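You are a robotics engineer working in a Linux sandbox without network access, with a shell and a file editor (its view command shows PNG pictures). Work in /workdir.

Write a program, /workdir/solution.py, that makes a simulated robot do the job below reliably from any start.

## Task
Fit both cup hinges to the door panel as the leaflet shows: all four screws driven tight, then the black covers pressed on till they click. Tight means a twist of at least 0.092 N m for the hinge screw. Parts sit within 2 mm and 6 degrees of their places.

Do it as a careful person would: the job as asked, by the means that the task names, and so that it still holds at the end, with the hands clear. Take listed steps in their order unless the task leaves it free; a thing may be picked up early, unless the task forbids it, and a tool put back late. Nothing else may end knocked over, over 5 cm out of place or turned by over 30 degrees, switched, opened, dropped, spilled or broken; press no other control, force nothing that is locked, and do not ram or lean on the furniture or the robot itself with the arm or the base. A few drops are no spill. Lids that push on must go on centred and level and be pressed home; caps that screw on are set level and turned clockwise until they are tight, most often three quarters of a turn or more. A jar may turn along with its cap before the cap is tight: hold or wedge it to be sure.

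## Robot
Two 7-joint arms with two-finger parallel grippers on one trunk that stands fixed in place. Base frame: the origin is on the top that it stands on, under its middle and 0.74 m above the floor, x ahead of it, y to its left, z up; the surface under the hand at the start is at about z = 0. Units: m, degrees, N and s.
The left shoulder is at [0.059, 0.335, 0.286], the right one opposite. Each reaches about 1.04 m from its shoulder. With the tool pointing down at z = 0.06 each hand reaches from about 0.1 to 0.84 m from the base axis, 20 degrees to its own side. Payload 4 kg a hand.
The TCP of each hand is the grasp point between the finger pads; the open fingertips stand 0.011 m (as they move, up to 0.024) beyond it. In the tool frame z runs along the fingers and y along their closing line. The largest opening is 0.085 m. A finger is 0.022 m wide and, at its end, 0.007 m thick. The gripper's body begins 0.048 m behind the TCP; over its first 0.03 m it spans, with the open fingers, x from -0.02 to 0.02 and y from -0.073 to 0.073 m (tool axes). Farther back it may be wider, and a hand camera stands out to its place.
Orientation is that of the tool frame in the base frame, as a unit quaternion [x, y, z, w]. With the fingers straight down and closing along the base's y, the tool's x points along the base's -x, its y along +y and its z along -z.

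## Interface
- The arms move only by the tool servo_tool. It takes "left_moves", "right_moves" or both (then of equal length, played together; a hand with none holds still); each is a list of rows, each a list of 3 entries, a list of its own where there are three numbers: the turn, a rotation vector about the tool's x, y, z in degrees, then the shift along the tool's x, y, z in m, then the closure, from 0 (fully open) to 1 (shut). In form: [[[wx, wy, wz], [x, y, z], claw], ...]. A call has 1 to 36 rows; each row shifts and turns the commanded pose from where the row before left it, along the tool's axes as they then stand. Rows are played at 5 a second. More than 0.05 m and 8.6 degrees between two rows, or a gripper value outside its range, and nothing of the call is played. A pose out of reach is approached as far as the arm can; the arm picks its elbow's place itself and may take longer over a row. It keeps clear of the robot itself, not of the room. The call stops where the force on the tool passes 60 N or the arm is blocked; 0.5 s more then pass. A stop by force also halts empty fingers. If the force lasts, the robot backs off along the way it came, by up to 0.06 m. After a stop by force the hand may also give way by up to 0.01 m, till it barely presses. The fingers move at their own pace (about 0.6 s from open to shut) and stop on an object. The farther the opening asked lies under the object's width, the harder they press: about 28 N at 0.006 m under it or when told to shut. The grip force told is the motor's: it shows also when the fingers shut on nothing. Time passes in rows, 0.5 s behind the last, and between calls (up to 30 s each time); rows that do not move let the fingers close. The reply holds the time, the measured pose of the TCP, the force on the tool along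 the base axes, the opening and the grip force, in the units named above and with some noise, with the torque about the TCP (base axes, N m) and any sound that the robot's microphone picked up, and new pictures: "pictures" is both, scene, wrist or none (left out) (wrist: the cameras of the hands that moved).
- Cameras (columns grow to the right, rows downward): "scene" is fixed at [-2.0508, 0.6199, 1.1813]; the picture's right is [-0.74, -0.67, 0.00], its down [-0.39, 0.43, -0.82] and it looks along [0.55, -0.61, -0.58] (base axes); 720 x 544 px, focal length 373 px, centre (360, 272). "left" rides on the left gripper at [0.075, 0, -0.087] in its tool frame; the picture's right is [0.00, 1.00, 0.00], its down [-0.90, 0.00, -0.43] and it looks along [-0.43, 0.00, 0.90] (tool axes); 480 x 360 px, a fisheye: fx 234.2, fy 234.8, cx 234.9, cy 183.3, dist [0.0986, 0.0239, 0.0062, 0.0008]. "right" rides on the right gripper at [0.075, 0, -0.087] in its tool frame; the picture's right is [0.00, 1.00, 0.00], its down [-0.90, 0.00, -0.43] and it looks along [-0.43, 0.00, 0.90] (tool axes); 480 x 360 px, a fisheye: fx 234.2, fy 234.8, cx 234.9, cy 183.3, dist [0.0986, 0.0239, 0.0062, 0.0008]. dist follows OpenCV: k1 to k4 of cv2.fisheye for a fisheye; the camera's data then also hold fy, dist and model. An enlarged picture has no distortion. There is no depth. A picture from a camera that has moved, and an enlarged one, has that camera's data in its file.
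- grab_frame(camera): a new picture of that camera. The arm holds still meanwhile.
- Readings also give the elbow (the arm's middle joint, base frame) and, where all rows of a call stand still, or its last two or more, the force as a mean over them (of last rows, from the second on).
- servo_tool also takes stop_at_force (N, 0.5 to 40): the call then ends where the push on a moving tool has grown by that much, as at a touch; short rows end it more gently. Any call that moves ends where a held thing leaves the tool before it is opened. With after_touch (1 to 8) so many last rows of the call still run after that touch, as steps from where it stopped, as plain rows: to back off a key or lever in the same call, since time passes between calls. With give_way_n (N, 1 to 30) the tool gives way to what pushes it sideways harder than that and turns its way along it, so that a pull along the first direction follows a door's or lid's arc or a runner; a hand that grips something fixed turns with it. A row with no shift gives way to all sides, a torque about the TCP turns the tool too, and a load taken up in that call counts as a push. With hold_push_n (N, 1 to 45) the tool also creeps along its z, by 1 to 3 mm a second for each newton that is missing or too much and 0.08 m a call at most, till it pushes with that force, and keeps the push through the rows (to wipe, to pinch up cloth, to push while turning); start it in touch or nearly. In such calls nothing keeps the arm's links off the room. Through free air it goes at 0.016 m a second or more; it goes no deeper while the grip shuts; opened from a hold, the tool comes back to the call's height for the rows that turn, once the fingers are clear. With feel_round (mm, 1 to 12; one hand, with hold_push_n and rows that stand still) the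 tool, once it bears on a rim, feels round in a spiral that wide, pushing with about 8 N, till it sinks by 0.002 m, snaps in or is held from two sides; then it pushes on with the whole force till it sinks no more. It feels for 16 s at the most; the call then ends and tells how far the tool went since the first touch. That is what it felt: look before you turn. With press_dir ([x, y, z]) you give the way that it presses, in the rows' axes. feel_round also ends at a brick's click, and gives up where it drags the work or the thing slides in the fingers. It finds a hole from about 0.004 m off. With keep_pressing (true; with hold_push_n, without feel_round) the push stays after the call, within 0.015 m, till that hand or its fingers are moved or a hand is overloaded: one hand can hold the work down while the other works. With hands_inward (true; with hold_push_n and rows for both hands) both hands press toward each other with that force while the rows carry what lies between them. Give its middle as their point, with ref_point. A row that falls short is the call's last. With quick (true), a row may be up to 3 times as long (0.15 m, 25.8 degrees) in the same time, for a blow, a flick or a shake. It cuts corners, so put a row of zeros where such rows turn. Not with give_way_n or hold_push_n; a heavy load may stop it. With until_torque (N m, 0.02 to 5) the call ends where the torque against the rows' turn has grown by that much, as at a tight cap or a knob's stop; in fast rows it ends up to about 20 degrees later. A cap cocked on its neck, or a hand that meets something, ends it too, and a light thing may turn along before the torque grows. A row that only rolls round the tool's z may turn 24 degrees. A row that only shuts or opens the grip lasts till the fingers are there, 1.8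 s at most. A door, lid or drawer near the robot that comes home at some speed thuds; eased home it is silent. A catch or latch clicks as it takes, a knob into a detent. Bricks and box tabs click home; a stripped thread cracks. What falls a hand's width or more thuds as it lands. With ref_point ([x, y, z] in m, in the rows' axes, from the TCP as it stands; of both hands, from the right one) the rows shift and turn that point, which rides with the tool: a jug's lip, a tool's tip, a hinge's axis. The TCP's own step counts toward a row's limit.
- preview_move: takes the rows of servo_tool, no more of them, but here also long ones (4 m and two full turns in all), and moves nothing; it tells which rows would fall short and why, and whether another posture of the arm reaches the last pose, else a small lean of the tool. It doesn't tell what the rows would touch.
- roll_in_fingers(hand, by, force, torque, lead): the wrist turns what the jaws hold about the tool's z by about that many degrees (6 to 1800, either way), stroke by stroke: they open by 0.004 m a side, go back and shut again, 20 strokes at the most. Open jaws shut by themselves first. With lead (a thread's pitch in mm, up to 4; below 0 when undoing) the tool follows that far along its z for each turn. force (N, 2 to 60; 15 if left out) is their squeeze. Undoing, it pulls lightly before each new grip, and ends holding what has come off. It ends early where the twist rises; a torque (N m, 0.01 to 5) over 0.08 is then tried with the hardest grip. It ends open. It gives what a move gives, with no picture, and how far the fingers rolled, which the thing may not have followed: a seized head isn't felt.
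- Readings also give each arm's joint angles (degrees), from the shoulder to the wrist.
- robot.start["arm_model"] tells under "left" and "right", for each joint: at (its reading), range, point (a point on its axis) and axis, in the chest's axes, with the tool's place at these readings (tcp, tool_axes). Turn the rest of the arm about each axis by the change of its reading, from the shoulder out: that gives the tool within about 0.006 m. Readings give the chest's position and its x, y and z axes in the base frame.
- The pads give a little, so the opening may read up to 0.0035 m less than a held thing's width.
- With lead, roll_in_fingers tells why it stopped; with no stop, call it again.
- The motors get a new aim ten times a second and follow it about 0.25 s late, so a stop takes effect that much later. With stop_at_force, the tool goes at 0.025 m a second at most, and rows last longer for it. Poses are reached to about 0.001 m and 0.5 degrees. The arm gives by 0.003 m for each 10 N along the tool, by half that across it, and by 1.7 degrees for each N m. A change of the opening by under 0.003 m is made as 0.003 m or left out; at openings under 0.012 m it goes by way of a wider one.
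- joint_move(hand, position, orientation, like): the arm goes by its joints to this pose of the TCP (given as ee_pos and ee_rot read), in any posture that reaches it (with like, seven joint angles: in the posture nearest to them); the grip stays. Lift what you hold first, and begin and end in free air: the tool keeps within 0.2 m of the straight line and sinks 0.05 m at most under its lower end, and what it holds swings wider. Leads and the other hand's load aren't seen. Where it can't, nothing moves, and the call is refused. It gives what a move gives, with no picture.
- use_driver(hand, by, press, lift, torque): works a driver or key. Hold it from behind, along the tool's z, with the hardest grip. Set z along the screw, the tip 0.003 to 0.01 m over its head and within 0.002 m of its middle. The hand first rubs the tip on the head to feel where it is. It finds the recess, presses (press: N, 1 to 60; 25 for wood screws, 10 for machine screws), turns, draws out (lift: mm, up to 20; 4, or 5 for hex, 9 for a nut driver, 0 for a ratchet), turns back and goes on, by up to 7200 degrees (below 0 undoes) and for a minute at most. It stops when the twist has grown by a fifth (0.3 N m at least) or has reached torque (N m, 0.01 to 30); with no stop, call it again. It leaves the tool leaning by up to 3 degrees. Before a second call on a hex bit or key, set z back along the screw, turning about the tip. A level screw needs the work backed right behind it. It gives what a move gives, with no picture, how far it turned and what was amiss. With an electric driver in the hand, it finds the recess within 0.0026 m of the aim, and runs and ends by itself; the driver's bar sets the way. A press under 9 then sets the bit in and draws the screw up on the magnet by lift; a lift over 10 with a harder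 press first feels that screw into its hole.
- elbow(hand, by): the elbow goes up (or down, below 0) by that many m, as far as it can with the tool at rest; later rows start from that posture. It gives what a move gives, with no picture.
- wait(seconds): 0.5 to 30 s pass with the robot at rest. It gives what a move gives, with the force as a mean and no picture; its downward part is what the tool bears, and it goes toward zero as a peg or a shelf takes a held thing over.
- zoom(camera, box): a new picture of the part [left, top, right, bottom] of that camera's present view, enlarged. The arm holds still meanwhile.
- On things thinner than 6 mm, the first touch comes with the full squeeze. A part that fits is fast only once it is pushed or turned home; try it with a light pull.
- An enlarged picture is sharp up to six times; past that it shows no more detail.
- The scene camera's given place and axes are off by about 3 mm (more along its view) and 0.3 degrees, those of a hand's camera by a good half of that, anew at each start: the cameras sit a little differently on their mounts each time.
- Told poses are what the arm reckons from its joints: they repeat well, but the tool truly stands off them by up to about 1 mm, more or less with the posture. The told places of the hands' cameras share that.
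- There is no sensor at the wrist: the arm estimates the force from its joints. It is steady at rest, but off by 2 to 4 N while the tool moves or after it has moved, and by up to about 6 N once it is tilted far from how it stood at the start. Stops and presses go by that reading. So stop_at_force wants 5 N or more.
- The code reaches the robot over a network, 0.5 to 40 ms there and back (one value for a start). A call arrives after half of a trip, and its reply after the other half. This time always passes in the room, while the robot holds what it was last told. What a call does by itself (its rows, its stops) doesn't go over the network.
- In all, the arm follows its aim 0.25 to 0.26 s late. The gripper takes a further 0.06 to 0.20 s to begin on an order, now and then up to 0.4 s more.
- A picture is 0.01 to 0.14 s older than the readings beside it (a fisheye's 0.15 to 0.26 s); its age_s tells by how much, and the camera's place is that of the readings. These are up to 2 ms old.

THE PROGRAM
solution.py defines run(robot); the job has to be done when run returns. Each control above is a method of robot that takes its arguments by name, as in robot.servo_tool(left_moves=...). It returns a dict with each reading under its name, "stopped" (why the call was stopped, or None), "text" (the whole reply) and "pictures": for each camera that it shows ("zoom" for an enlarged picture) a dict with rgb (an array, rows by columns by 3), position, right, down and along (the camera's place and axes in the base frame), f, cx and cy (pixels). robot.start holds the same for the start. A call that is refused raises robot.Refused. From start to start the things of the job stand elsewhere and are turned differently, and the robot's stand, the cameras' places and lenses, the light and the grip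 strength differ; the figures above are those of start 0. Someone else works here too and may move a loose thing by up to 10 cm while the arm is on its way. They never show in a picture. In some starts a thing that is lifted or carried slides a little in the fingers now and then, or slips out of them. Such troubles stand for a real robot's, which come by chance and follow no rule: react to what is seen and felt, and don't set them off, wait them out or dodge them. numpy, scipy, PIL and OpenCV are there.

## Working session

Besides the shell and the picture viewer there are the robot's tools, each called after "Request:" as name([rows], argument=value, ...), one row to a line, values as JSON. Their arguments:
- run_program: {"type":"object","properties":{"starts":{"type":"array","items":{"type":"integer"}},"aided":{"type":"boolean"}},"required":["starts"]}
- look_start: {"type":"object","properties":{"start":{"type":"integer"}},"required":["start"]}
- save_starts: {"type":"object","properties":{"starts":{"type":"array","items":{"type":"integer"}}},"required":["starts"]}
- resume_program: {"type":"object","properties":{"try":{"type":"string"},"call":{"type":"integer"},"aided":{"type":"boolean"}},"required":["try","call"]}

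Start 0 reads:
time: 0.0
left_ee_pos: [0.5386, 0.2057, 0.2413]
left_ee_rot: [-0.001, 1.0, 0.0, 0.001]
left_force: [0.0, 0.0, 0.0]
left_wrist_torque: [0.0, 0.0, 0.0]
left_opening: 0.0851
left_finger_force: 0.1
left_joint angles: [-10.8, 34.9, -43.8, 80.5, 24.3, 74.2, 145.5]
left_elbow: [0.2909, 0.3818, 0.6341]
right_ee_pos: [0.4545, -0.2977, 0.3129]
right_ee_rot: [0.0, 1.0, 0.0, 0.001]
right_force: [0.0, 0.0, 0.0]
right_wrist_torque: [0.0, 0.0, 0.0]
right_opening: 0.0851
right_finger_force: 0.0
right_joint angles: [-45.3, 36.1, -86.3, 89.7, 36.0, 88.0, 138.5]
right_elbow: [0.2227, -0.5101, 0.63]
chest position: [0.0002, -0.0001, 0.2859]
chest axes: [[1.0, 0.0004, 0.0], [-0.0004, 1.0, 0.0], [0.0, 0.0, 1.0]]
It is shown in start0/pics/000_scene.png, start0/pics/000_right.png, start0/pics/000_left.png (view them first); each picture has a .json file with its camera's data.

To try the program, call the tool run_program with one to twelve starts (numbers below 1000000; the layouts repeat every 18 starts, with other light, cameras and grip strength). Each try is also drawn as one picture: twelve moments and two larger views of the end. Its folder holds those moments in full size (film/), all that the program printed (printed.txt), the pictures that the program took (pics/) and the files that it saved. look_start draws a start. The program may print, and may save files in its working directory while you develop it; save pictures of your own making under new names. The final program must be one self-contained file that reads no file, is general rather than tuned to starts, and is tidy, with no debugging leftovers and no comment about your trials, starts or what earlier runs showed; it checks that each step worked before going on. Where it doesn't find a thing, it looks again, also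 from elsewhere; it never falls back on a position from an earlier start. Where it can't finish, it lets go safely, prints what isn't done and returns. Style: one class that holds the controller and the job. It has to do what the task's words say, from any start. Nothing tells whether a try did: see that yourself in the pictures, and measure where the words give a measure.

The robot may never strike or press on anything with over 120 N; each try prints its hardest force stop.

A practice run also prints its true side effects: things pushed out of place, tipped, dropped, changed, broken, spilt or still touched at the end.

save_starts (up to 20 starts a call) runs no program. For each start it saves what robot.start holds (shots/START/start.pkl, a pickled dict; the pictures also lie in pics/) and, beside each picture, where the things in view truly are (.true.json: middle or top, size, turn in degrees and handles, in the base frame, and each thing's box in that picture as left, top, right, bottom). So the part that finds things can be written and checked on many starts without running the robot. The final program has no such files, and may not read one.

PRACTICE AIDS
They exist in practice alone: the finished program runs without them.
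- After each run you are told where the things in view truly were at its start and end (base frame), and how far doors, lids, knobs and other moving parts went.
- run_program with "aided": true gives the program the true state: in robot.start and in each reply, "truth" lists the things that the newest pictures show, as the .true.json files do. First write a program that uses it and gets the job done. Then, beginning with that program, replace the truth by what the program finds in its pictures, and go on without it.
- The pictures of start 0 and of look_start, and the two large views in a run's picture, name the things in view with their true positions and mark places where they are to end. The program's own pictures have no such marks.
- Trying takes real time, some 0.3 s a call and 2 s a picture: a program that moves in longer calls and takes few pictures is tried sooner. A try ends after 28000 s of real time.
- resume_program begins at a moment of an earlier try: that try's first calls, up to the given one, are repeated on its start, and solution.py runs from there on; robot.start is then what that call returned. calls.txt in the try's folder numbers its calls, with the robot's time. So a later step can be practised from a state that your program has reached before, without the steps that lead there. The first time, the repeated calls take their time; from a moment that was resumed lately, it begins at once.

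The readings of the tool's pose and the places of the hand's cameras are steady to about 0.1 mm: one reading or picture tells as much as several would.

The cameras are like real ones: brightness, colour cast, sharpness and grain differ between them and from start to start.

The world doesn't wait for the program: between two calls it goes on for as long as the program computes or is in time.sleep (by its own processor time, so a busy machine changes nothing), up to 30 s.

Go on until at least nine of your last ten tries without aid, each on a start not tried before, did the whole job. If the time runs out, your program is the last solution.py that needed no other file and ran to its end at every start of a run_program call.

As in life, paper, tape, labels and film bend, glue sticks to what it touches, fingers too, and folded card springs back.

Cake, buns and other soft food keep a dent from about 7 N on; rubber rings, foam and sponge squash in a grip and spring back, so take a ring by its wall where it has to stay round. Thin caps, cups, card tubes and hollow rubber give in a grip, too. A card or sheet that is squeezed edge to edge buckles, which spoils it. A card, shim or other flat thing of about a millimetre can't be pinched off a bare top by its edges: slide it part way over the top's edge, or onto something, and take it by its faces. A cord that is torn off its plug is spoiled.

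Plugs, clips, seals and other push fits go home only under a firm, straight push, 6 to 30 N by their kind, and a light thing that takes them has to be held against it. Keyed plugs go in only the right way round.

```bash
cd /workdir; ls -laR . | head -50; cat start0/pics/*.json; nproc; python3 -c "import cv2, scipy, numpy; print(cv2.__version__, scipy.__version__, numpy.__version__)"
```

```text
.:
total 16
drwxr-xr-x  4 agent agent 4096 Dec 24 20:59 .
drwxr-xr-x 22 root  root  4096 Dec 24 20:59 ..
drwxr-xr-x  2 agent agent 4096 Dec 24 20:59 pics
drwxr-xr-x  3 agent agent 4096 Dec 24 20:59 start0

./pics:
total 8
drwxr-xr-x 2 agent agent 4096 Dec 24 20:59 .
drwxr-xr-x 4 agent agent 4096 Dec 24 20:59 ..

./start0:
total 12
drwxr-xr-x 3 agent agent 4096 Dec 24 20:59 .
drwxr-xr-x 4 agent agent 4096 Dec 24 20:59 ..
drwxr-xr-x 2 agent agent 4096 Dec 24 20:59 pics

./start0/pics:
total 1072
drwxr-xr-x 2 agent agent   4096 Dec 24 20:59 .
drwxr-xr-x 3 agent agent   4096 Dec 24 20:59 ..
-rw-r--r-- 1 agent agent    266 Jan  1  1970 000_left.json
-rw-r--r-- 1 agent agent 293944 Jan  1  1970 000_left.png
-rw-r--r-- 1 agent agent    271 Jan  1  1970 000_right.json
-rw-r--r-- 1 agent agent 263847 Jan  1  1970 000_right.png
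-rw-r--r-- 1 agent agent    198 Jan  1  1970 000_scene.json
-rw-r--r-- 1 agent agent 513283 Jan  1  1970 000_scene.png
{"position": [0.464, 0.2052, 0.3281], "right": [-0.0023, 1.0, 0.0002], "down": [0.902, 0.002, 0.4317], "along": [0.4317, 0.0011, -0.902], "f": 234.2, "cx": 234.9, "cy": 183.3, "fy": 234.8, "dist": [0.0986, 0.0239, 0.0062, 0.0008], "model": "fisheye", "age_s": 0.238}{"position": [0.3792, -0.2981, 0.4004], "right": [0.0004, 1.0, 0.0005], "down": [0.9022, -0.0006, 0.4314], "along": [0.4314, 0.0002, -0.9022], "f": 234.2, "cx": 234.9, "cy": 183.3, "fy": 234.8, "dist": [0.0986, 0.0239, 0.0062, 0.0008], "model": "fisheye", "age_s": 0.176}{"position": [-2.0508, 0.6199, 1.1813], "right": [-0.744, -0.6681, 0.0], "down": [-0.3856, 0.4294, -0.8167], "along": [0.5457, -0.6076, -0.5771], "f": 372.7, "cx": 360.0, "cy": 272.0, "age_s": 0.03}2
4.12.0 1.16.1 2.3.5
```

View /workdir/start0/pics/000_scene.png

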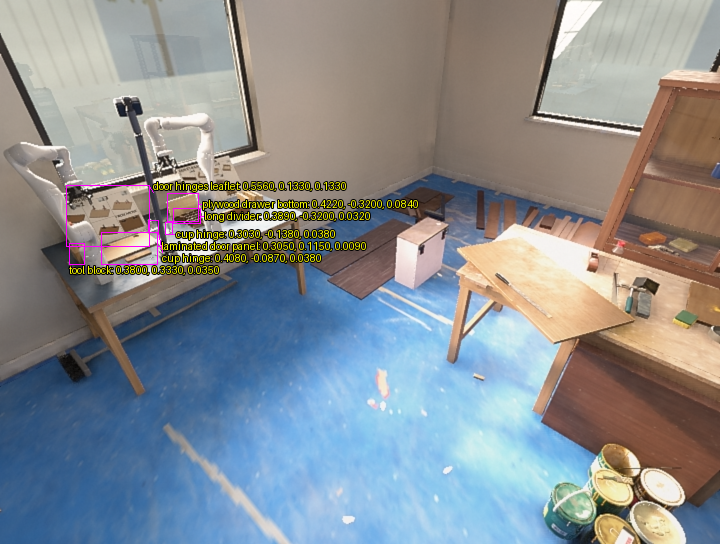

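View /workdir/start0/pics/000_left.png

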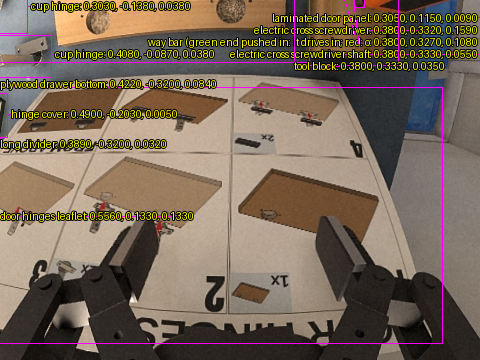

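View /workdir/start0/pics/000_right.png

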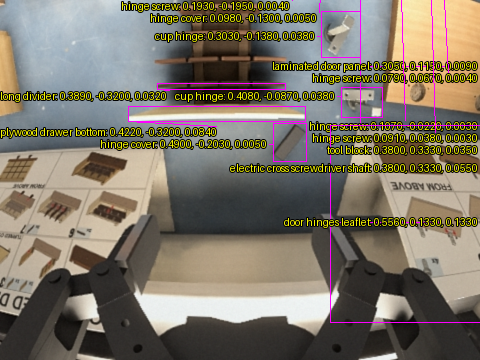

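Request:
save_starts(starts=[0,1,2,3,4,5,6,7,8,9,10,11,12,13,14,15,16,17])

```text
shots/0: start.pkl, pics/000_scene.true.json, pics/000_right.true.json, pics/000_left.true.json
shots/1: start.pkl, pics/000_scene.true.json, pics/000_right.true.json, pics/000_left.true.json
shots/2: start.pkl, pics/000_scene.true.json, pics/000_right.true.json, pics/000_left.true.json
shots/3: start.pkl, pics/000_scene.true.json, pics/000_right.true.json, pics/000_left.true.json
shots/4: start.pkl, pics/000_scene.true.json, pics/000_right.true.json, pics/000_left.true.json
shots/5: start.pkl, pics/000_scene.true.json, pics/000_right.true.json, pics/000_left.true.json
shots/6: start.pkl, pics/000_scene.true.json, pics/000_right.true.json, pics/000_left.true.json
shots/7: start.pkl, pics/000_scene.true.json, pics/000_right.true.json, pics/000_left.true.json
shots/8: start.pkl, pics/000_scene.true.json, pics/000_right.true.json, pics/000_left.true.json
shots/9: start.pkl, pics/000_scene.true.json, pics/000_right.true.json, pics/000_left.true.json
shots/10: start.pkl, pics/000_scene.true.json, pics/000_right.true.json, pics/000_left.true.json
shots/11: start.pkl, pics/000_scene.true.json, pics/000_right.true.json, pics/000_left.true.json
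shots/12: start.pkl, pics/000_scene.true.json, pics/000_right.true.json, pics/000_left.true.json
shots/13: start.pkl, pics/000_scene.true.json, pics/000_right.true.json, pics/000_left.true.json
shots/14: start.pkl, pics/000_scene.true.json, pics/000_right.true.json, pics/000_left.true.json
shots/15: start.pkl, pics/000_scene.true.json, pics/000_right.true.json, pics/000_left.true.json
shots/16: start.pkl, pics/000_scene.true.json, pics/000_right.true.json, pics/000_left.true.json
shots/17: start.pkl, pics/000_scene.true.json, pics/000_right.true.json, pics/000_left.true.json
```

```bash
cd /workdir; ls -R shots/0; cat shots/0/pics/000_scene.true.json; echo; cat shots/0/pics/000_right.true.json; echo;  cat shots/0/pics/000_left.true.json; python3 -c "
import pickle
d=pickle.load(open('shots/0/start.pkl','rb'))
for k,v in d.items():
    if k=='pictures':
        for c,p in v.items(): print(c,{a:(b.shape if hasattr(b,'shape') else b) for a,b in p.items()})
    else: print(k,v)
"
```

```text
shots/0:
pics
start.pkl

shots/0/pics:
000_left.json
000_left.png
000_left.true.json
000_right.json
000_right.png
000_right.true.json
000_scene.json
000_scene.png
000_scene.true.json
{"time_s": 0.0, "things": [{"name": "laminated door panel", "centre": [0.305, 0.115, 0.009], "size": [0.3, 0.2, 0.018], "yaw": -90.0, "tilt": 0, "foot_top_z": [0.0, 0.018], "box": [101, 232, 157, 264]}, {"name": "cup hinge", "centre": [0.303, -0.138, 0.038], "size": [0.06, 0.035, 0.076], "yaw": 154.0, "tilt": 0, "foot_top_z": [0.0, 0.076], "box": [165, 222, 172, 234]}, {"name": "cup hinge", "centre": [0.408, -0.087, 0.038], "size": [0.06, 0.035, 0.076], "yaw": -86.0, "tilt": 0, "foot_top_z": [0.0, 0.076], "box": [148, 220, 158, 232]}, {"name": "hinge screw", "centre": [0.079, 0.067, 0.004], "size": [0.009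, 0.009, 0.017], "yaw": -77.0, "tilt": 78, "foot_top_z": [-0.003, 0.01]}, {"name": "hinge screw", "centre": [0.193, -0.195, 0.004], "size": [0.009, 0.009, 0.017], "yaw": 51.0, "tilt": 78, "foot_top_z": [-0.003, 0.01]}, {"name": "hinge screw", "centre": [0.107, -0.022, 0.003], "size": [0.009, 0.009, 0.017], "yaw": 76.0, "tilt": 79, "foot_top_z": [-0.004, 0.011]}, {"name": "hinge screw", "centre": [0.091, 0.038, 0.003], "size": [0.009, 0.009, 0.017], "yaw": 84.0, "tilt": 79, "foot_top_z": [-0.004, 0.011]}, {"name": "hinge cover", "centre": [0.098, -0.13, 0.005], "size": [0.066, 0.023, 0.01], "yaw": 176.0, "tilt": 0, "foot_top_z": [0.0, 0.011]}, {"name": "hinge cover", "centre": [0.49, -0.203, 0.005], "size": [0.066, 0.023, 0.01], "yaw": 146.0, "tilt": 0, "foot_top_z": [0.0, 0.011]}, {"name": "door hinges leaflet", "centre": [0.556, 0.133, 0.133], "size": [0.42, 0.193, 0.265], "yaw": -92.0, "tilt": 0, "foot_top_z": [0.0, 0.265], "box": [66, 185, 149, 246]}, {"name": "electric cross screwdriver", "centre": [0.38, 0.332, 0.159], "size": [0.042, 0.042, 0.134], "yaw": 0.0, "tilt": 0, "foot_top_z": [0.092, 0.226]}, {"name": "plywood drawer bottom", "centre": [0.422, -0.32, 0.084], "size": [0.193, 0.143, 0.005], "yaw": -90.0, "tilt": 93, "foot_top_z": [0.012, 0.155], "box": [167, 193, 198, 221]}, {"name": "way bar (green end pushed in: it drives in; red: o", "centre": [0.38, 0.327, 0.108], "moves": "slides", "axis": [0.0, -1.0, -0.01], "now": 0.005, "shut_open": [-0.005, 0.005]}, {"name": "electric cross screwdriver shaft", "centre": [0.38, 0.333, 0.055], "moves": "turns", "axis": [0.0, -0.01, 1.0], "pivot": [0.38, 0.333, 0.006], "now": -0.0, "shut_open": [0.0, 360.0]}, {"name": "tool block", "centre": [0.38, 0.333, 0.035], "size": [0.105, 0.07, 0.07], "yaw": 0.0, "tilt": 0, "foot_top_z":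 [0.0, 0.07], "box": [69, 243, 84, 264]}, {"name": "long divider", "centre": [0.389, -0.32, 0.032], "size": [0.188, 0.005, 0.04], "yaw": -90.0, "tilt": 0, "foot_top_z": [0.012, 0.052], "box": [173, 208, 200, 223]}]}
{"time_s": 0.0, "things": [{"name": "laminated door panel", "centre": [0.305, 0.115, 0.009], "size": [0.3, 0.2, 0.018], "yaw": -90.0, "tilt": 0, "foot_top_z": [0.0, 0.018], "box": [360, -29, 540, 125]}, {"name": "cup hinge", "centre": [0.303, -0.138, 0.038], "size": [0.06, 0.035, 0.076], "yaw": 154.0, "tilt": 0, "foot_top_z": [0.0, 0.076], "box": [321, 11, 360, 57]}, {"name": "cup hinge", "centre": [0.408, -0.087, 0.038], "size": [0.06, 0.035, 0.076], "yaw": -86.0, "tilt": 0, "foot_top_z": [0.0, 0.076], "box": [341, 87, 382, 117]}, {"name": "hinge screw", "centre": [0.079, 0.067, 0.004], "size": [0.009, 0.009, 0.017], "yaw": -77.0, "tilt": 78, "foot_top_z": [-0.003, 0.01], "box": [440, -84, 457, -70]}, {"name": "hinge screw", "centre": [0.193, -0.195, 0.004], "size": [0.009, 0.009, 0.017], "yaw": 51.0, "tilt": 78, "foot_top_z": [-0.003, 0.01], "box": [296, -45, 306, -34]}, {"name": "hinge screw", "centre": [0.107, -0.022, 0.003], "size": [0.009, 0.009, 0.017], "yaw": 76.0, "tilt": 79, "foot_top_z": [-0.004, 0.011], "box": [399, -82, 411, -66]}, {"name": "hinge screw", "centre": [0.091, 0.038, 0.003], "size": [0.009, 0.009, 0.017], "yaw": 84.0, "tilt": 79, "foot_top_z": [-0.004, 0.011], "box": [429, -83, 441, -67]}, {"name": "hinge cover", "centre": [0.098, -0.13, 0.005], "size": [0.066, 0.023, 0.01], "yaw": 176.0, "tilt": 0, "foot_top_z": [0.0, 0.011], "box": [323, -119, 367, -67]}, {"name": "hinge cover", "centre": [0.49, -0.203, 0.005], "size": [0.066, 0.023, 0.01], "yaw": 146.0, "tilt": 0, "foot_top_z": [0.0, 0.011], "box": [273, 123, 306, 161]}, {"name":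 "door hinges leaflet", "centre": [0.556, 0.133, 0.133], "size": [0.42, 0.193, 0.265], "yaw": -92.0, "tilt": 0, "foot_top_z": [0.0, 0.265], "box": [330, 125, 548, 322]}, {"name": "electric cross screwdriver", "centre": [0.38, 0.332, 0.159], "size": [0.042, 0.042, 0.134], "yaw": 0.0, "tilt": 0, "foot_top_z": [0.092, 0.226]}, {"name": "plywood drawer bottom", "centre": [0.422, -0.32, 0.084], "size": [0.193, 0.143, 0.005], "yaw": -90.0, "tilt": 93, "foot_top_z": [0.012, 0.155], "box": [128, 106, 305, 121]}, {"name": "way bar (green end pushed in: it drives in; red: o", "centre": [0.38, 0.327, 0.108], "moves": "slides", "axis": [0.0, -1.0, -0.01], "now": 0.005, "shut_open": [-0.005, 0.005]}, {"name": "electric cross screwdriver shaft", "centre": [0.38, 0.333, 0.055], "moves": "turns", "axis": [0.0, -0.01, 1.0], "pivot": [0.38, 0.333, 0.006], "now": -0.0, "shut_open": [0.0, 360.0], "box": [540, 111, 545, 116]}, {"name": "tool block", "centre": [0.38, 0.333, 0.035], "size": [0.105, 0.07, 0.07], "yaw": 0.0, "tilt": 0, "foot_top_z": [0.0, 0.07], "box": [488, 70, 547, 140]}, {"name": "long divider", "centre": [0.389, -0.32, 0.032], "size": [0.188, 0.005, 0.04], "yaw": -90.0, "tilt": 0, "foot_top_z": [0.012, 0.052], "box": [157, 83, 285, 89]}]}
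{"time_s": 0.0, "things": [{"name": "laminated door panel", "centre": [0.305, 0.115, 0.009], "size": [0.3, 0.2, 0.018], "yaw": -90.0, "tilt": 0, "foot_top_z": [0.0, 0.018], "box": [-4, -129, 309, 62]}, {"name": "cup hinge", "centre": [0.303, -0.138, 0.038], "size": [0.06, 0.035, 0.076], "yaw": 154.0, "tilt": 0, "foot_top_z": [0.0, 0.076], "box": [-60, -57, 27, 33]}, {"name": "cup hinge", "centre": [0.408, -0.087, 0.038], "size": [0.06, 0.035, 0.076], "yaw": -86.0, "tilt": 0, "foot_top_z": [0.0, 0.076], "box": [-11, 35, 51, 77]}, {"name": "hinge screw", "centre": [0.079, 0.067, 0.004], "size": [0.009, 0.009, 0.017], "yaw": -77.0, "tilt": 78, "foot_top_z": [-0.003, 0.01]}, {"name": "hinge screw", "centre": [0.193, -0.195, 0.004], "size": [0.009, 0.009, 0.017], "yaw": 51.0, "tilt": 78, "foot_top_z": [-0.003, 0.01]}, {"name": "hinge screw", "centre": [0.107, -0.022, 0.003], "size": [0.009, 0.009, 0.017], "yaw": 76.0, "tilt": 79, "foot_top_z": [-0.004, 0.011]}, {"name": "hinge screw", "centre": [0.091, 0.038, 0.003], "size": [0.009, 0.009, 0.017], "yaw": 84.0, "tilt": 79, "foot_top_z": [-0.004, 0.011]}, {"name": "hinge cover", "centre": [0.098, -0.13, 0.005], "size": [0.066, 0.023, 0.01], "yaw": 176.0, "tilt": 0, "foot_top_z": [0.0, 0.011]}, {"name": "hinge cover", "centre": [0.49, -0.203, 0.005], "size": [0.066, 0.023, 0.01], "yaw": 146.0, "tilt": 0, "foot_top_z": [0.0, 0.011], "box": [-13, 93, 7, 137]}, {"name": "door hinges leaflet", "centre": [0.556, 0.133, 0.133], "size": [0.42, 0.193, 0.265], "yaw": -92.0, "tilt": 0, "foot_top_z": [0.0, 0.265], "box": [-75, 87, 442, 343]}, {"name": "electric cross screwdriver", "centre": [0.38, 0.332, 0.159], "size": [0.042, 0.042, 0.134], "yaw": 0.0, "tilt": 0, "foot_top_z": [0.092, 0.226], "box": [331, -124, 535, 54]}, {"name": "plywood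 drawer bottom", "centre": [0.422, -0.32, 0.084], "size": [0.193, 0.143, 0.005], "yaw": -90.0, "tilt": 93, "foot_top_z": [0.012, 0.155], "box": [-72, 66, -23, 93]}, {"name": "way bar (green end pushed in: it drives in; red: o", "centre": [0.38, 0.327, 0.108], "moves": "slides", "axis": [0.0, -1.0, -0.01], "now": 0.005, "shut_open": [-0.005, 0.005], "box": [343, -21, 368, -5]}, {"name": "electric cross screwdriver shaft", "centre": [0.38, 0.333, 0.055], "moves": "turns", "axis": [0.0, -0.01, 1.0], "pivot": [0.38, 0.333, 0.006], "now": -0.0, "shut_open": [0.0, 360.0], "box": [354, -4, 364, 7]}, {"name": "tool block", "centre": [0.38, 0.333, 0.035], "size": [0.105, 0.07, 0.07], "yaw": 0.0, "tilt": 0, "foot_top_z": [0.0, 0.07], "box": [294, -58, 398, 65]}, {"name": "long divider", "centre": [0.389, -0.32, 0.032], "size": [0.188, 0.005, 0.04], "yaw": -90.0, "tilt": 0, "foot_top_z": [0.012, 0.052], "box": [-69, 47, -30, 70]}]}stopped None
text time: 0.0
left_ee_pos: [0.5386, 0.2057, 0.2413]
left_ee_rot: [-0.001, 1.0, 0.0, 0.001]
left_force: [0.0, 0.0, 0.0]
left_wrist_torque: [0.0, 0.0, 0.0]
left_opening: 0.0851
left_finger_force: 0.1
left_joint angles: [-10.8, 34.9, -43.8, 80.5, 24.3, 74.2, 145.5]
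left_elbow: [0.2909, 0.3818, 0.6341]
right_ee_pos: [0.4545, -0.2977, 0.3129]
right_ee_rot: [0.0, 1.0, 0.0, 0.001]
right_force: [0.0, 0.0, 0.0]
right_wrist_torque: [0.0, 0.0, 0.0]
right_opening: 0.0851
right_finger_force: 0.0
right_joint angles: [-45.3, 36.1, -86.3, 89.7, 36.0, 88.0, 138.5]
right_elbow: [0.2227, -0.5101, 0.63]
chest position: [0.0002, -0.0001, 0.2859]
chest axes: [[1.0, 0.0004, 0.0], [-0.0004, 1.0, 0.0], [0.0, 0.0, 1.0]]
time 0.0
left_ee_pos [0.5386, 0.2057, 0.2413]
left_ee_rot [-0.001, 1.0, 0.0, 0.001]
left_force [0.0, 0.0, 0.0]
left_wrist_torque [0.0, 0.0, 0.0]
left_opening 0.0851
left_finger_force 0.1
left_joint angles [-10.8, 34.9, -43.8, 80.5, 24.3, 74.2, 145.5]
left_elbow [0.2909, 0.3818, 0.6341]
right_ee_pos [0.4545, -0.2977, 0.3129]
right_ee_rot [0.0, 1.0, 0.0, 0.001]
right_force [0.0, 0.0, 0.0]
right_wrist_torque [0.0, 0.0, 0.0]
right_opening 0.0851
right_finger_force 0.0
right_joint angles [-45.3, 36.1, -86.3, 89.7, 36.0, 88.0, 138.5]
right_elbow [0.2227, -0.5101, 0.63]
chest position [0.0002, -0.0001, 0.2859]
chest axes [[1.0, 0.0004, 0.0], [-0.0004, 1.0, 0.0], [0.0, 0.0, 1.0]]
scene {'position': (3,), 'right': (3,), 'down': (3,), 'along': (3,), 'f': 372.7, 'cx': 360.0, 'cy': 272.0, 'age_s': 0.03, 'rgb': (544, 720, 3)}
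right {'position': (3,), 'right': (3,), 'down': (3,), 'along': (3,), 'f': 234.2, 'cx': 234.9, 'cy': 183.3, 'fy': 234.8, 'dist': (4,), 'model': 'fisheye', 'age_s': 0.176, 'rgb': (360, 480, 3)}
left {'position': (3,), 'right': (3,), 'down': (3,), 'along': (3,), 'f': 234.2, 'cx': 234.9, 'cy': 183.3, 'fy': 234.8, 'dist': (4,), 'model': 'fisheye', 'age_s': 0.238, 'rgb': (360, 480, 3)}
arm_model {'left': {'at': [-10.82, 34.86, -43.78, 80.51, 24.28, 74.17, 145.53], 'range': [[-175.0, 175.0], [-126.0, 126.0], [-175.0, 175.0], [2.0, 145.0], [-175.0, 175.0], [-117.0, 117.0], [-175.0, 175.0]], 'point': [[0.06, 0.33, -0.1283], [0.059, 0.3353, 0.0], [0.1759, 0.3641, 0.1727], [0.2913, 0.3815, 0.3478], [0.4543, 0.2632, 0.2937], [0.5384, 0.2055, 0.2649], [0.5384, 0.2053, 0.0974]], 'axis': [[0.0, 0.0, -1.0], [-0.1878, 0.9822, 0.0], [0.5615, 0.1073, 0.8205], [0.422, 0.8158, -0.3955], [0.7947, -0.5428, -0.2717], [0.5641, 0.8257, 0.0003], [0.0011, -0.0003, -1.0]], 'slides': [False, False, False, False, False, False, False], 'tcp': [0.5386, 0.2053, -0.0446], 'tool_axes': [[-1.0, -0.0021, -0.0011], [-0.0021, 1.0, -0.0003], [0.0011, -0.0003, -1.0]]}, 'right': {'at': [-45.32, 36.07, -86.27, 89.72, 36.04, 87.97, 138.49], 'range': [[-175.0, 175.0], [-126.0, 126.0], [-175.0, 175.0], [2.0, 145.0], [-175.0, 175.0], [-117.0, 117.0], [-175.0, 175.0]], 'point': [[0.06, -0.33, -0.1283], [0.0562, -0.3338, 0.0], [0.1387, -0.4263, 0.1701], [0.2225, -0.5105, 0.3439], [0.3752, -0.3685, 0.3405], [0.4544, -0.2982, 0.3368], [0.4545, -0.298, 0.1694]], 'axis': [[0.0, 0.0, 1.0], [0.7111, 0.7031, 0.0], [-0.414, 0.4186, -0.8083], [-0.5209, 0.6193, 0.5875], [-0.7485, -0.6622, 0.0344], [-0.6626, 0.7489, -0.0007], [-0.0012, -0.0002, 1.0]], 'slides': [False, False, False, False, False, False, False], 'tcp': [0.4546, -0.298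, 0.0273], 'tool_axes': [[-1.0, 0.0002, -0.0012], [0.0002, 1.0, 0.0002], [0.0012, 0.0002, -1.0]]}}
```

```bash
cd /workdir; cat > dump.py <<'E'
import json,pickle,sys,numpy as np
for s in map(int,sys.argv[1:]):
    d=pickle.load(open(f'shots/{s}/start.pkl','rb'))
    print('== start',s,'L',d['left_ee_pos'],d['left_ee_rot'],'R',d['right_ee_pos'],d['right_ee_rot'],'chest',d['chest position'],'scene',d['pictures']['scene']['position'])
    seen=[]
    for c in ['scene','left','right']:
        for t in json.load(open(f'shots/{s}/pics/000_{c}.true.json'))['things']:
            k=(t['name'],tuple(t['centre']))
            if k in seen: continue
            seen.append(k)
            print('  ',t['name'][:32].ljust(32),t['centre'],t.get('size',''),t.get('yaw',''),t.get('tilt',''),t.get('axis',''),t.get('now',''))
E
python3 dump.py 1 2 3 4 5 6 7 8
```

```text
== start 1 L [0.4588, 0.033, 0.2422] [0.0, 1.0, 0.0, 0.0] R [0.4805, -0.4297, 0.3221] [-0.001, 1.0, 0.0, 0.001] chest [-0.0, -0.0, 0.2858] scene [0.     1.1199 0.5948]
   laminated door panel             [0.401, 0.049, 0.009] [0.3, 0.2, 0.018] -91.0 0  
   cup hinge                        [0.108, 0.019, 0.038] [0.06, 0.035, 0.076] -170.0 0  
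   cup hinge                        [0.194, -0.11, 0.038] [0.06, 0.035, 0.076] -120.0 0  
   hinge screw                      [0.171, 0.201, 0.004] [0.009, 0.009, 0.017] -62.0 78  
   hinge screw                      [0.289, -0.13, 0.003] [0.009, 0.009, 0.017] 123.0 79  
   hinge screw                      [0.268, 0.178, 0.003] [0.009, 0.009, 0.017] -166.0 79  
   hinge screw                      [0.248, -0.134, 0.003] [0.009, 0.009, 0.017] -145.0 79  
   hinge cover                      [0.375, -0.2, 0.005] [0.066, 0.023, 0.01] 109.0 0  
   hinge cover                      [0.425, -0.199, 0.005] [0.066, 0.023, 0.01] 88.0 0  
   door hinges leaflet              [0.616, 0.047, 0.133] [0.42, 0.193, 0.265] -90.0 0  
   plywood drawer bottom            [0.472, -0.37, 0.084] [0.193, 0.143, 0.005] -90.0 93  
   electric cross screwdriver       [0.43, 0.282, 0.159] [0.042, 0.042, 0.134] 0.0 0  
   way bar (green end pushed in: it [0.43, 0.277, 0.108]    [0.0, -1.0, -0.01] 0.005
   long divider                     [0.439, -0.37, 0.032] [0.188, 0.005, 0.04] -90.0 0  
   long divider                     [0.403, -0.37, 0.032] [0.188, 0.005, 0.04] -90.0 0  
   electric cross screwdriver shaft [0.43, 0.283, 0.055]    [0.0, -0.01, 1.0] -0.0
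== start 2 L [0.4193, 0.1889, 0.3369] [-0.001, 1.0, 0.0, 0.0] R [0.5005, -0.2113, 0.2736] [0.0, 1.0, 0.0, 0.0] chest [0.0, -0.0, 0.2858] scene [-1.6907 -2.8451  0.8925]
   laminated door panel             [0.349, 0.068, 0.009] [0.3, 0.2, 0.018] -89.0 0  
   cup hinge                        [0.419, -0.21, 0.038] [0.06, 0.035, 0.076] -72.0 0  
   cup hinge                        [0.49, -0.057, 0.038] [0.06, 0.035, 0.076] -88.0 0  
   hinge screw                      [0.122, -0.051, 0.003] [0.009, 0.009, 0.017] 157.0 79  
   hinge screw                      [0.1, -0.017, 0.003] [0.009, 0.009, 0.017] -173.0 79  
   hinge screw                      [0.143, -0.182, 0.003] [0.009, 0.009, 0.017] -69.0 79  
   hinge screw                      [0.168, -0.076, 0.003] [0.009, 0.009, 0.017] 155.0 79  
   hinge cover                      [0.273, -0.167, 0.005] [0.066, 0.023, 0.01] 10.0 0  
   hinge cover                      [0.124, 0.087, 0.005] [0.066, 0.023, 0.01] -120.0 0  
   electric cross screwdriver       [0.43, 0.282, 0.159] [0.042, 0.042, 0.134] 0.0 0  
   way bar (green end pushed in: it [0.43, 0.277, 0.108]    [0.0, -1.0, -0.01] 0.005
   plywood drawer bottom            [0.472, -0.37, 0.084] [0.193, 0.143, 0.005] -90.0 93  
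   long divider                     [0.439, -0.37, 0.032] [0.188, 0.005, 0.04] -90.0 0  
   electric cross screwdriver shaft [0.43, 0.283, 0.055]    [0.0, -0.01, 1.0] -0.0
   long divider                     [0.403, -0.37, 0.032] [0.188, 0.005, 0.04] -90.0 0  
   tool block                       [0.43, 0.283, 0.035] [0.105, 0.07, 0.07] 0.0 0  
== start 3 L [0.421, 0.1848, 0.3381] [-0.001, 1.0, 0.0, 0.0] R [0.4271, -0.1696, 0.3302] [0.004, 1.0, 0.0, -0.001] chest [-0.0001, 0.0001, 0.2858] scene [-2.0434  0.6859  0.9435]
   laminated door panel             [0.391, 0.069, 0.009] [0.3, 0.2, 0.018] -99.0 0  
   cup hinge                        [0.209, -0.101, 0.038] [0.06, 0.035, 0.076] 69.0 0  
   cup hinge                        [0.531, -0.186, 0.038] [0.06, 0.035, 0.076] -11.0 0  
   hinge screw                      [0.253, -0.166, 0.003] [0.009, 0.009, 0.017] 67.0 79  
   hinge screw                      [0.14, 0.162, 0.003] [0.009, 0.009, 0.017] 138.0 79  
   hinge screw                      [0.131, 0.045, 0.004] [0.009, 0.009, 0.017] -82.0 78  
   hinge screw                      [0.295, 0.269, 0.004] [0.009, 0.009, 0.017] 50.0 78  
   hinge cover                      [0.082, 0.077, 0.005] [0.066, 0.023, 0.01] -77.0 0  
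   hinge cover                      [0.201, -0.223, 0.005] [0.066, 0.023, 0.01] -124.0 0  
   electric cross screwdriver       [0.43, 0.282, 0.159] [0.042, 0.042, 0.134] 0.0 0  
   way bar (green end pushed in: it [0.43, 0.277, 0.108]    [0.0, -1.0, -0.01] 0.005
   electric cross screwdriver shaft [0.43, 0.283, 0.055]    [0.0, -0.01, 1.0] -0.0
   tool block                       [0.43, 0.283, 0.035] [0.105, 0.07, 0.07] 0.0 0  
   plywood drawer bottom            [0.472, -0.37, 0.084] [0.193, 0.143, 0.005] -90.0 93  
   door hinges leaflet              [0.629, 0.065, 0.133] [0.42, 0.193, 0.265] -90.0 0  
   long divider                     [0.439, -0.37, 0.032] [0.188, 0.005, 0.04] -90.0 0  
== start 4 L [0.431, 0.1608, 0.322] [0.0, 1.0, 0.0, 0.0] R [0.4877, -0.2394, 0.2938] [-0.001, 1.0, 0.0, 0.0] chest [0.0001, 0.0, 0.2857] scene [-1.2729  1.0488  1.1881]
   laminated door panel             [0.341, 0.177, 0.009] [0.3, 0.2, 0.018] -88.0 0  
   cup hinge                        [0.085, -0.13, 0.038] [0.06, 0.035, 0.076] -148.0 0  
   cup hinge                        [0.203, -0.132, 0.038] [0.06, 0.035, 0.076] 159.0 0  
   hinge screw                      [0.445, -0.011, 0.003] [0.009, 0.009, 0.017] 73.0 79  
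   hinge screw                      [0.168, 0.036, 0.003] [0.009, 0.009, 0.017] 176.0 79  
   hinge screw                      [0.116, 0.084, 0.004] [0.009, 0.009, 0.017] -178.0 78  
   hinge screw                      [0.209, -0.082, 0.003] [0.009, 0.009, 0.017] -155.0 79  
   hinge cover                      [0.302, -0.064, 0.005] [0.066, 0.023, 0.01] 174.0 0  
   hinge cover                      [0.342, -0.128, 0.005] [0.066, 0.023, 0.01] 19.0 0  
   plywood drawer bottom            [0.472, -0.27, 0.084] [0.193, 0.143, 0.005] -90.0 93  
   long divider                     [0.439, -0.27, 0.032] [0.188, 0.005, 0.04] -90.0 0  
   electric cross screwdriver       [0.43, 0.382, 0.159] [0.042, 0.042, 0.134] 0.0 0  
   long divider                     [0.403, -0.27, 0.032] [0.188, 0.005, 0.04] -90.0 0  
   door hinges leaflet              [0.581, 0.108, 0.133] [0.42, 0.193, 0.265] -88.0 0  
   short divider                    [0.367, -0.27, 0.032] [0.117, 0.005, 0.04] -90.0 0  
   way bar (green end pushed in: it [0.43, 0.377, 0.108]    [0.0, -1.0, -0.01] 0.005
== start 5 L [0.4127, 0.4714, 0.2679] [0.0, 1.0, 0.0, -0.001] R [0.3763, 0.0162, 0.2624] [0.0, 1.0, 0.0, 0.0] chest [-0.0, 0.0, 0.2858] scene [-0.3798  1.2426  1.6011]
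   laminated door panel             [0.359, 0.565, 0.009] [0.3, 0.2, 0.018] -90.0 0  
   cup hinge                        [0.357, 0.361, 0.038] [0.06, 0.035, 0.076] 47.0 0  
   cup hinge                        [0.468, 0.302, 0.038] [0.06, 0.035, 0.076] -101.0 0  
   hinge screw                      [0.145, 0.502, 0.003] [0.009, 0.009, 0.017] 146.0 79  
   hinge screw                      [0.294, 0.363, 0.004] [0.009, 0.009, 0.017] 149.0 78  
   hinge screw                      [0.482, 0.426, 0.003] [0.009, 0.009, 0.017] 105.0 79  
   hinge screw                      [0.159, 0.461, 0.003] [0.009, 0.009, 0.017] 79.0 79  
   hinge cover                      [0.253, 0.287, 0.005] [0.066, 0.023, 0.01] -95.0 0  
   hinge cover                      [0.228, 0.362, 0.005] [0.066, 0.023, 0.01] 0.0 0  
   plywood drawer bottom            [0.472, 0.13, 0.084] [0.193, 0.143, 0.005] -90.0 93  
   short divider                    [0.367, 0.13, 0.032] [0.117, 0.005, 0.04] -90.0 0  
   long divider                     [0.403, 0.13, 0.032] [0.188, 0.005, 0.04] -90.0 0  
   short divider                    [0.331, 0.13, 0.032] [0.117, 0.005, 0.04] -90.0 0  
   long divider                     [0.439, 0.13, 0.032] [0.188, 0.005, 0.04] -90.0 0  
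   short divider                    [0.295, 0.13, 0.032] [0.117, 0.005, 0.04] -90.0 0  
   divider rack                     [0.385, 0.13, 0.013] [0.092, 0.216, 0.026] -90.0 0  
== start 6 L [0.4373, 0.1418, 0.3209] [-0.001, 1.0, 0.0, 0.001] R [0.4527, -0.302, 0.2632] [0.001, 1.0, -0.001, 0.001] chest [-0.0, 0.0, 0.2856] scene [-1.4393  0.6548  1.5391]
   laminated door panel             [0.355, 0.065, 0.009] [0.3, 0.2, 0.018] -86.0 0  
   cup hinge                        [0.53, -0.207, 0.038] [0.06, 0.035, 0.076] 61.0 0  
   cup hinge                        [0.427, -0.214, 0.038] [0.06, 0.035, 0.076] -16.0 0  
   hinge screw                      [0.121, -0.012, 0.003] [0.009, 0.009, 0.017] -81.0 79  
   hinge screw                      [0.11, 0.125, 0.003] [0.009, 0.009, 0.017] 150.0 79  
   hinge screw                      [0.257, -0.143, 0.004] [0.009, 0.009, 0.017] -20.0 78  
   hinge screw                      [0.371, -0.123, 0.003] [0.009, 0.009, 0.017] 90.0 79  
   hinge cover                      [0.131, -0.156, 0.005] [0.066, 0.023, 0.01] 28.0 0  
   hinge cover                      [0.34, -0.204, 0.005] [0.066, 0.023, 0.01] 50.0 0  
   plywood drawer bottom            [0.472, -0.37, 0.084] [0.193, 0.143, 0.005] -90.0 93  
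   electric cross screwdriver       [0.43, 0.282, 0.159] [0.042, 0.042, 0.134] 0.0 0  
   long divider                     [0.439, -0.37, 0.032] [0.188, 0.005, 0.04] -90.0 0  
   long divider                     [0.403, -0.37, 0.032] [0.188, 0.005, 0.04] -90.0 0  
   way bar (green end pushed in: it [0.43, 0.277, 0.108]    [0.0, -1.0, -0.01] 0.005
   short divider                    [0.367, -0.37, 0.032] [0.117, 0.005, 0.04] -90.0 0  
   short divider                    [0.331, -0.37, 0.032] [0.117, 0.005, 0.04] -90.0 0  
== start 7 L [0.376, 0.0084, 0.2633] [0.0, 1.0, 0.0, 0.0] R [0.4095, -0.3584, 0.2821] [-0.004, 1.0, 0.0, 0.001] chest [0.0001, 0.0, 0.2858] scene [-1.1488 -2.7224  0.5961]
   laminated door panel             [0.24, 0.076, 0.009] [0.3, 0.2, 0.018] -89.0 0  
   cup hinge                        [0.156, -0.174, 0.038] [0.06, 0.035, 0.076] -87.0 0  
   cup hinge                        [0.309, -0.145, 0.038] [0.06, 0.035, 0.076] -133.0 0  
   hinge screw                      [0.233, -0.106, 0.003] [0.009, 0.009, 0.017] -91.0 79  
   hinge screw                      [0.112, -0.263, 0.003] [0.009, 0.009, 0.017] -157.0 79  
   hinge screw                      [0.228, -0.241, 0.003] [0.009, 0.009, 0.017] -22.0 79  
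   hinge cover                      [0.029, -0.098, 0.005] [0.066, 0.023, 0.01] 32.0 0  
   hinge cover                      [0.378, -0.167, 0.005] [0.066, 0.023, 0.01] 77.0 0  
   plywood drawer bottom            [0.372, -0.37, 0.084] [0.193, 0.143, 0.005] -90.0 93  
   door hinges leaflet              [0.529, 0.065, 0.133] [0.42, 0.193, 0.265] -90.0 0  
   long divider                     [0.339, -0.37, 0.032] [0.188, 0.005, 0.04] -90.0 0  
   long divider                     [0.303, -0.37, 0.032] [0.188, 0.005, 0.04] -90.0 0  
   short divider                    [0.267, -0.37, 0.032] [0.117, 0.005, 0.04] -90.0 0  
   electric cross screwdriver       [0.33, 0.282, 0.159] [0.042, 0.042, 0.134] 0.0 0  
   divider rack                     [0.285, -0.37, 0.013] [0.092, 0.216, 0.026] -90.0 0  
   short divider                    [0.231, -0.37, 0.032] [0.117, 0.005, 0.04] -90.0 0  
== start 8 L [0.46, 0.2878, 0.2707] [0.0, 1.0, 0.0, 0.0] R [0.4437, -0.121, 0.3133] [0.001, 1.0, 0.0, -0.001] chest [-0.0, -0.0, 0.2858] scene [-1.8362  1.1721  1.3663]
   laminated door panel             [0.297, 0.123, 0.009] [0.3, 0.2, 0.018] -91.0 0  
   cup hinge                        [0.199, -0.105, 0.038] [0.06, 0.035, 0.076] -174.0 0  
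   cup hinge                        [0.12, -0.127, 0.038] [0.06, 0.035, 0.076] -3.0 0  
   hinge screw                      [0.279, -0.091, 0.003] [0.009, 0.009, 0.017] -80.0 79  
   hinge screw                      [0.093, 0.104, 0.003] [0.009, 0.009, 0.017] -114.0 79  
   hinge screw                      [0.182, -0.169, 0.003] [0.009, 0.009, 0.017] 145.0 79  
   hinge screw                      [0.448, -0.042, 0.003] [0.009, 0.009, 0.017] 23.0 79  
   hinge cover                      [0.099, -0.064, 0.005] [0.066, 0.023, 0.01] -17.0 0  
   hinge cover                      [0.337, -0.091, 0.005] [0.066, 0.023, 0.01] 99.0 0  
   electric cross screwdriver       [0.38, 0.332, 0.159] [0.042, 0.042, 0.134] 0.0 0  
   way bar (green end pushed in: it [0.38, 0.327, 0.108]    [0.0, -1.0, -0.01] 0.005
   electric cross screwdriver shaft [0.38, 0.333, 0.055]    [0.0, -0.01, 1.0] -0.0
   tool block                       [0.38, 0.333, 0.035] [0.105, 0.07, 0.07] 0.0 0  
   door hinges leaflet              [0.579, 0.115, 0.133] [0.42, 0.193, 0.265] -90.0 0  
   plywood drawer bottom            [0.422, -0.32, 0.084] [0.193, 0.143, 0.005] -90.0 93  
   cross screwdriver                [0.3, 0.413, 0.015] [0.204, 0.034, 0.031] 0.0 0  
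```

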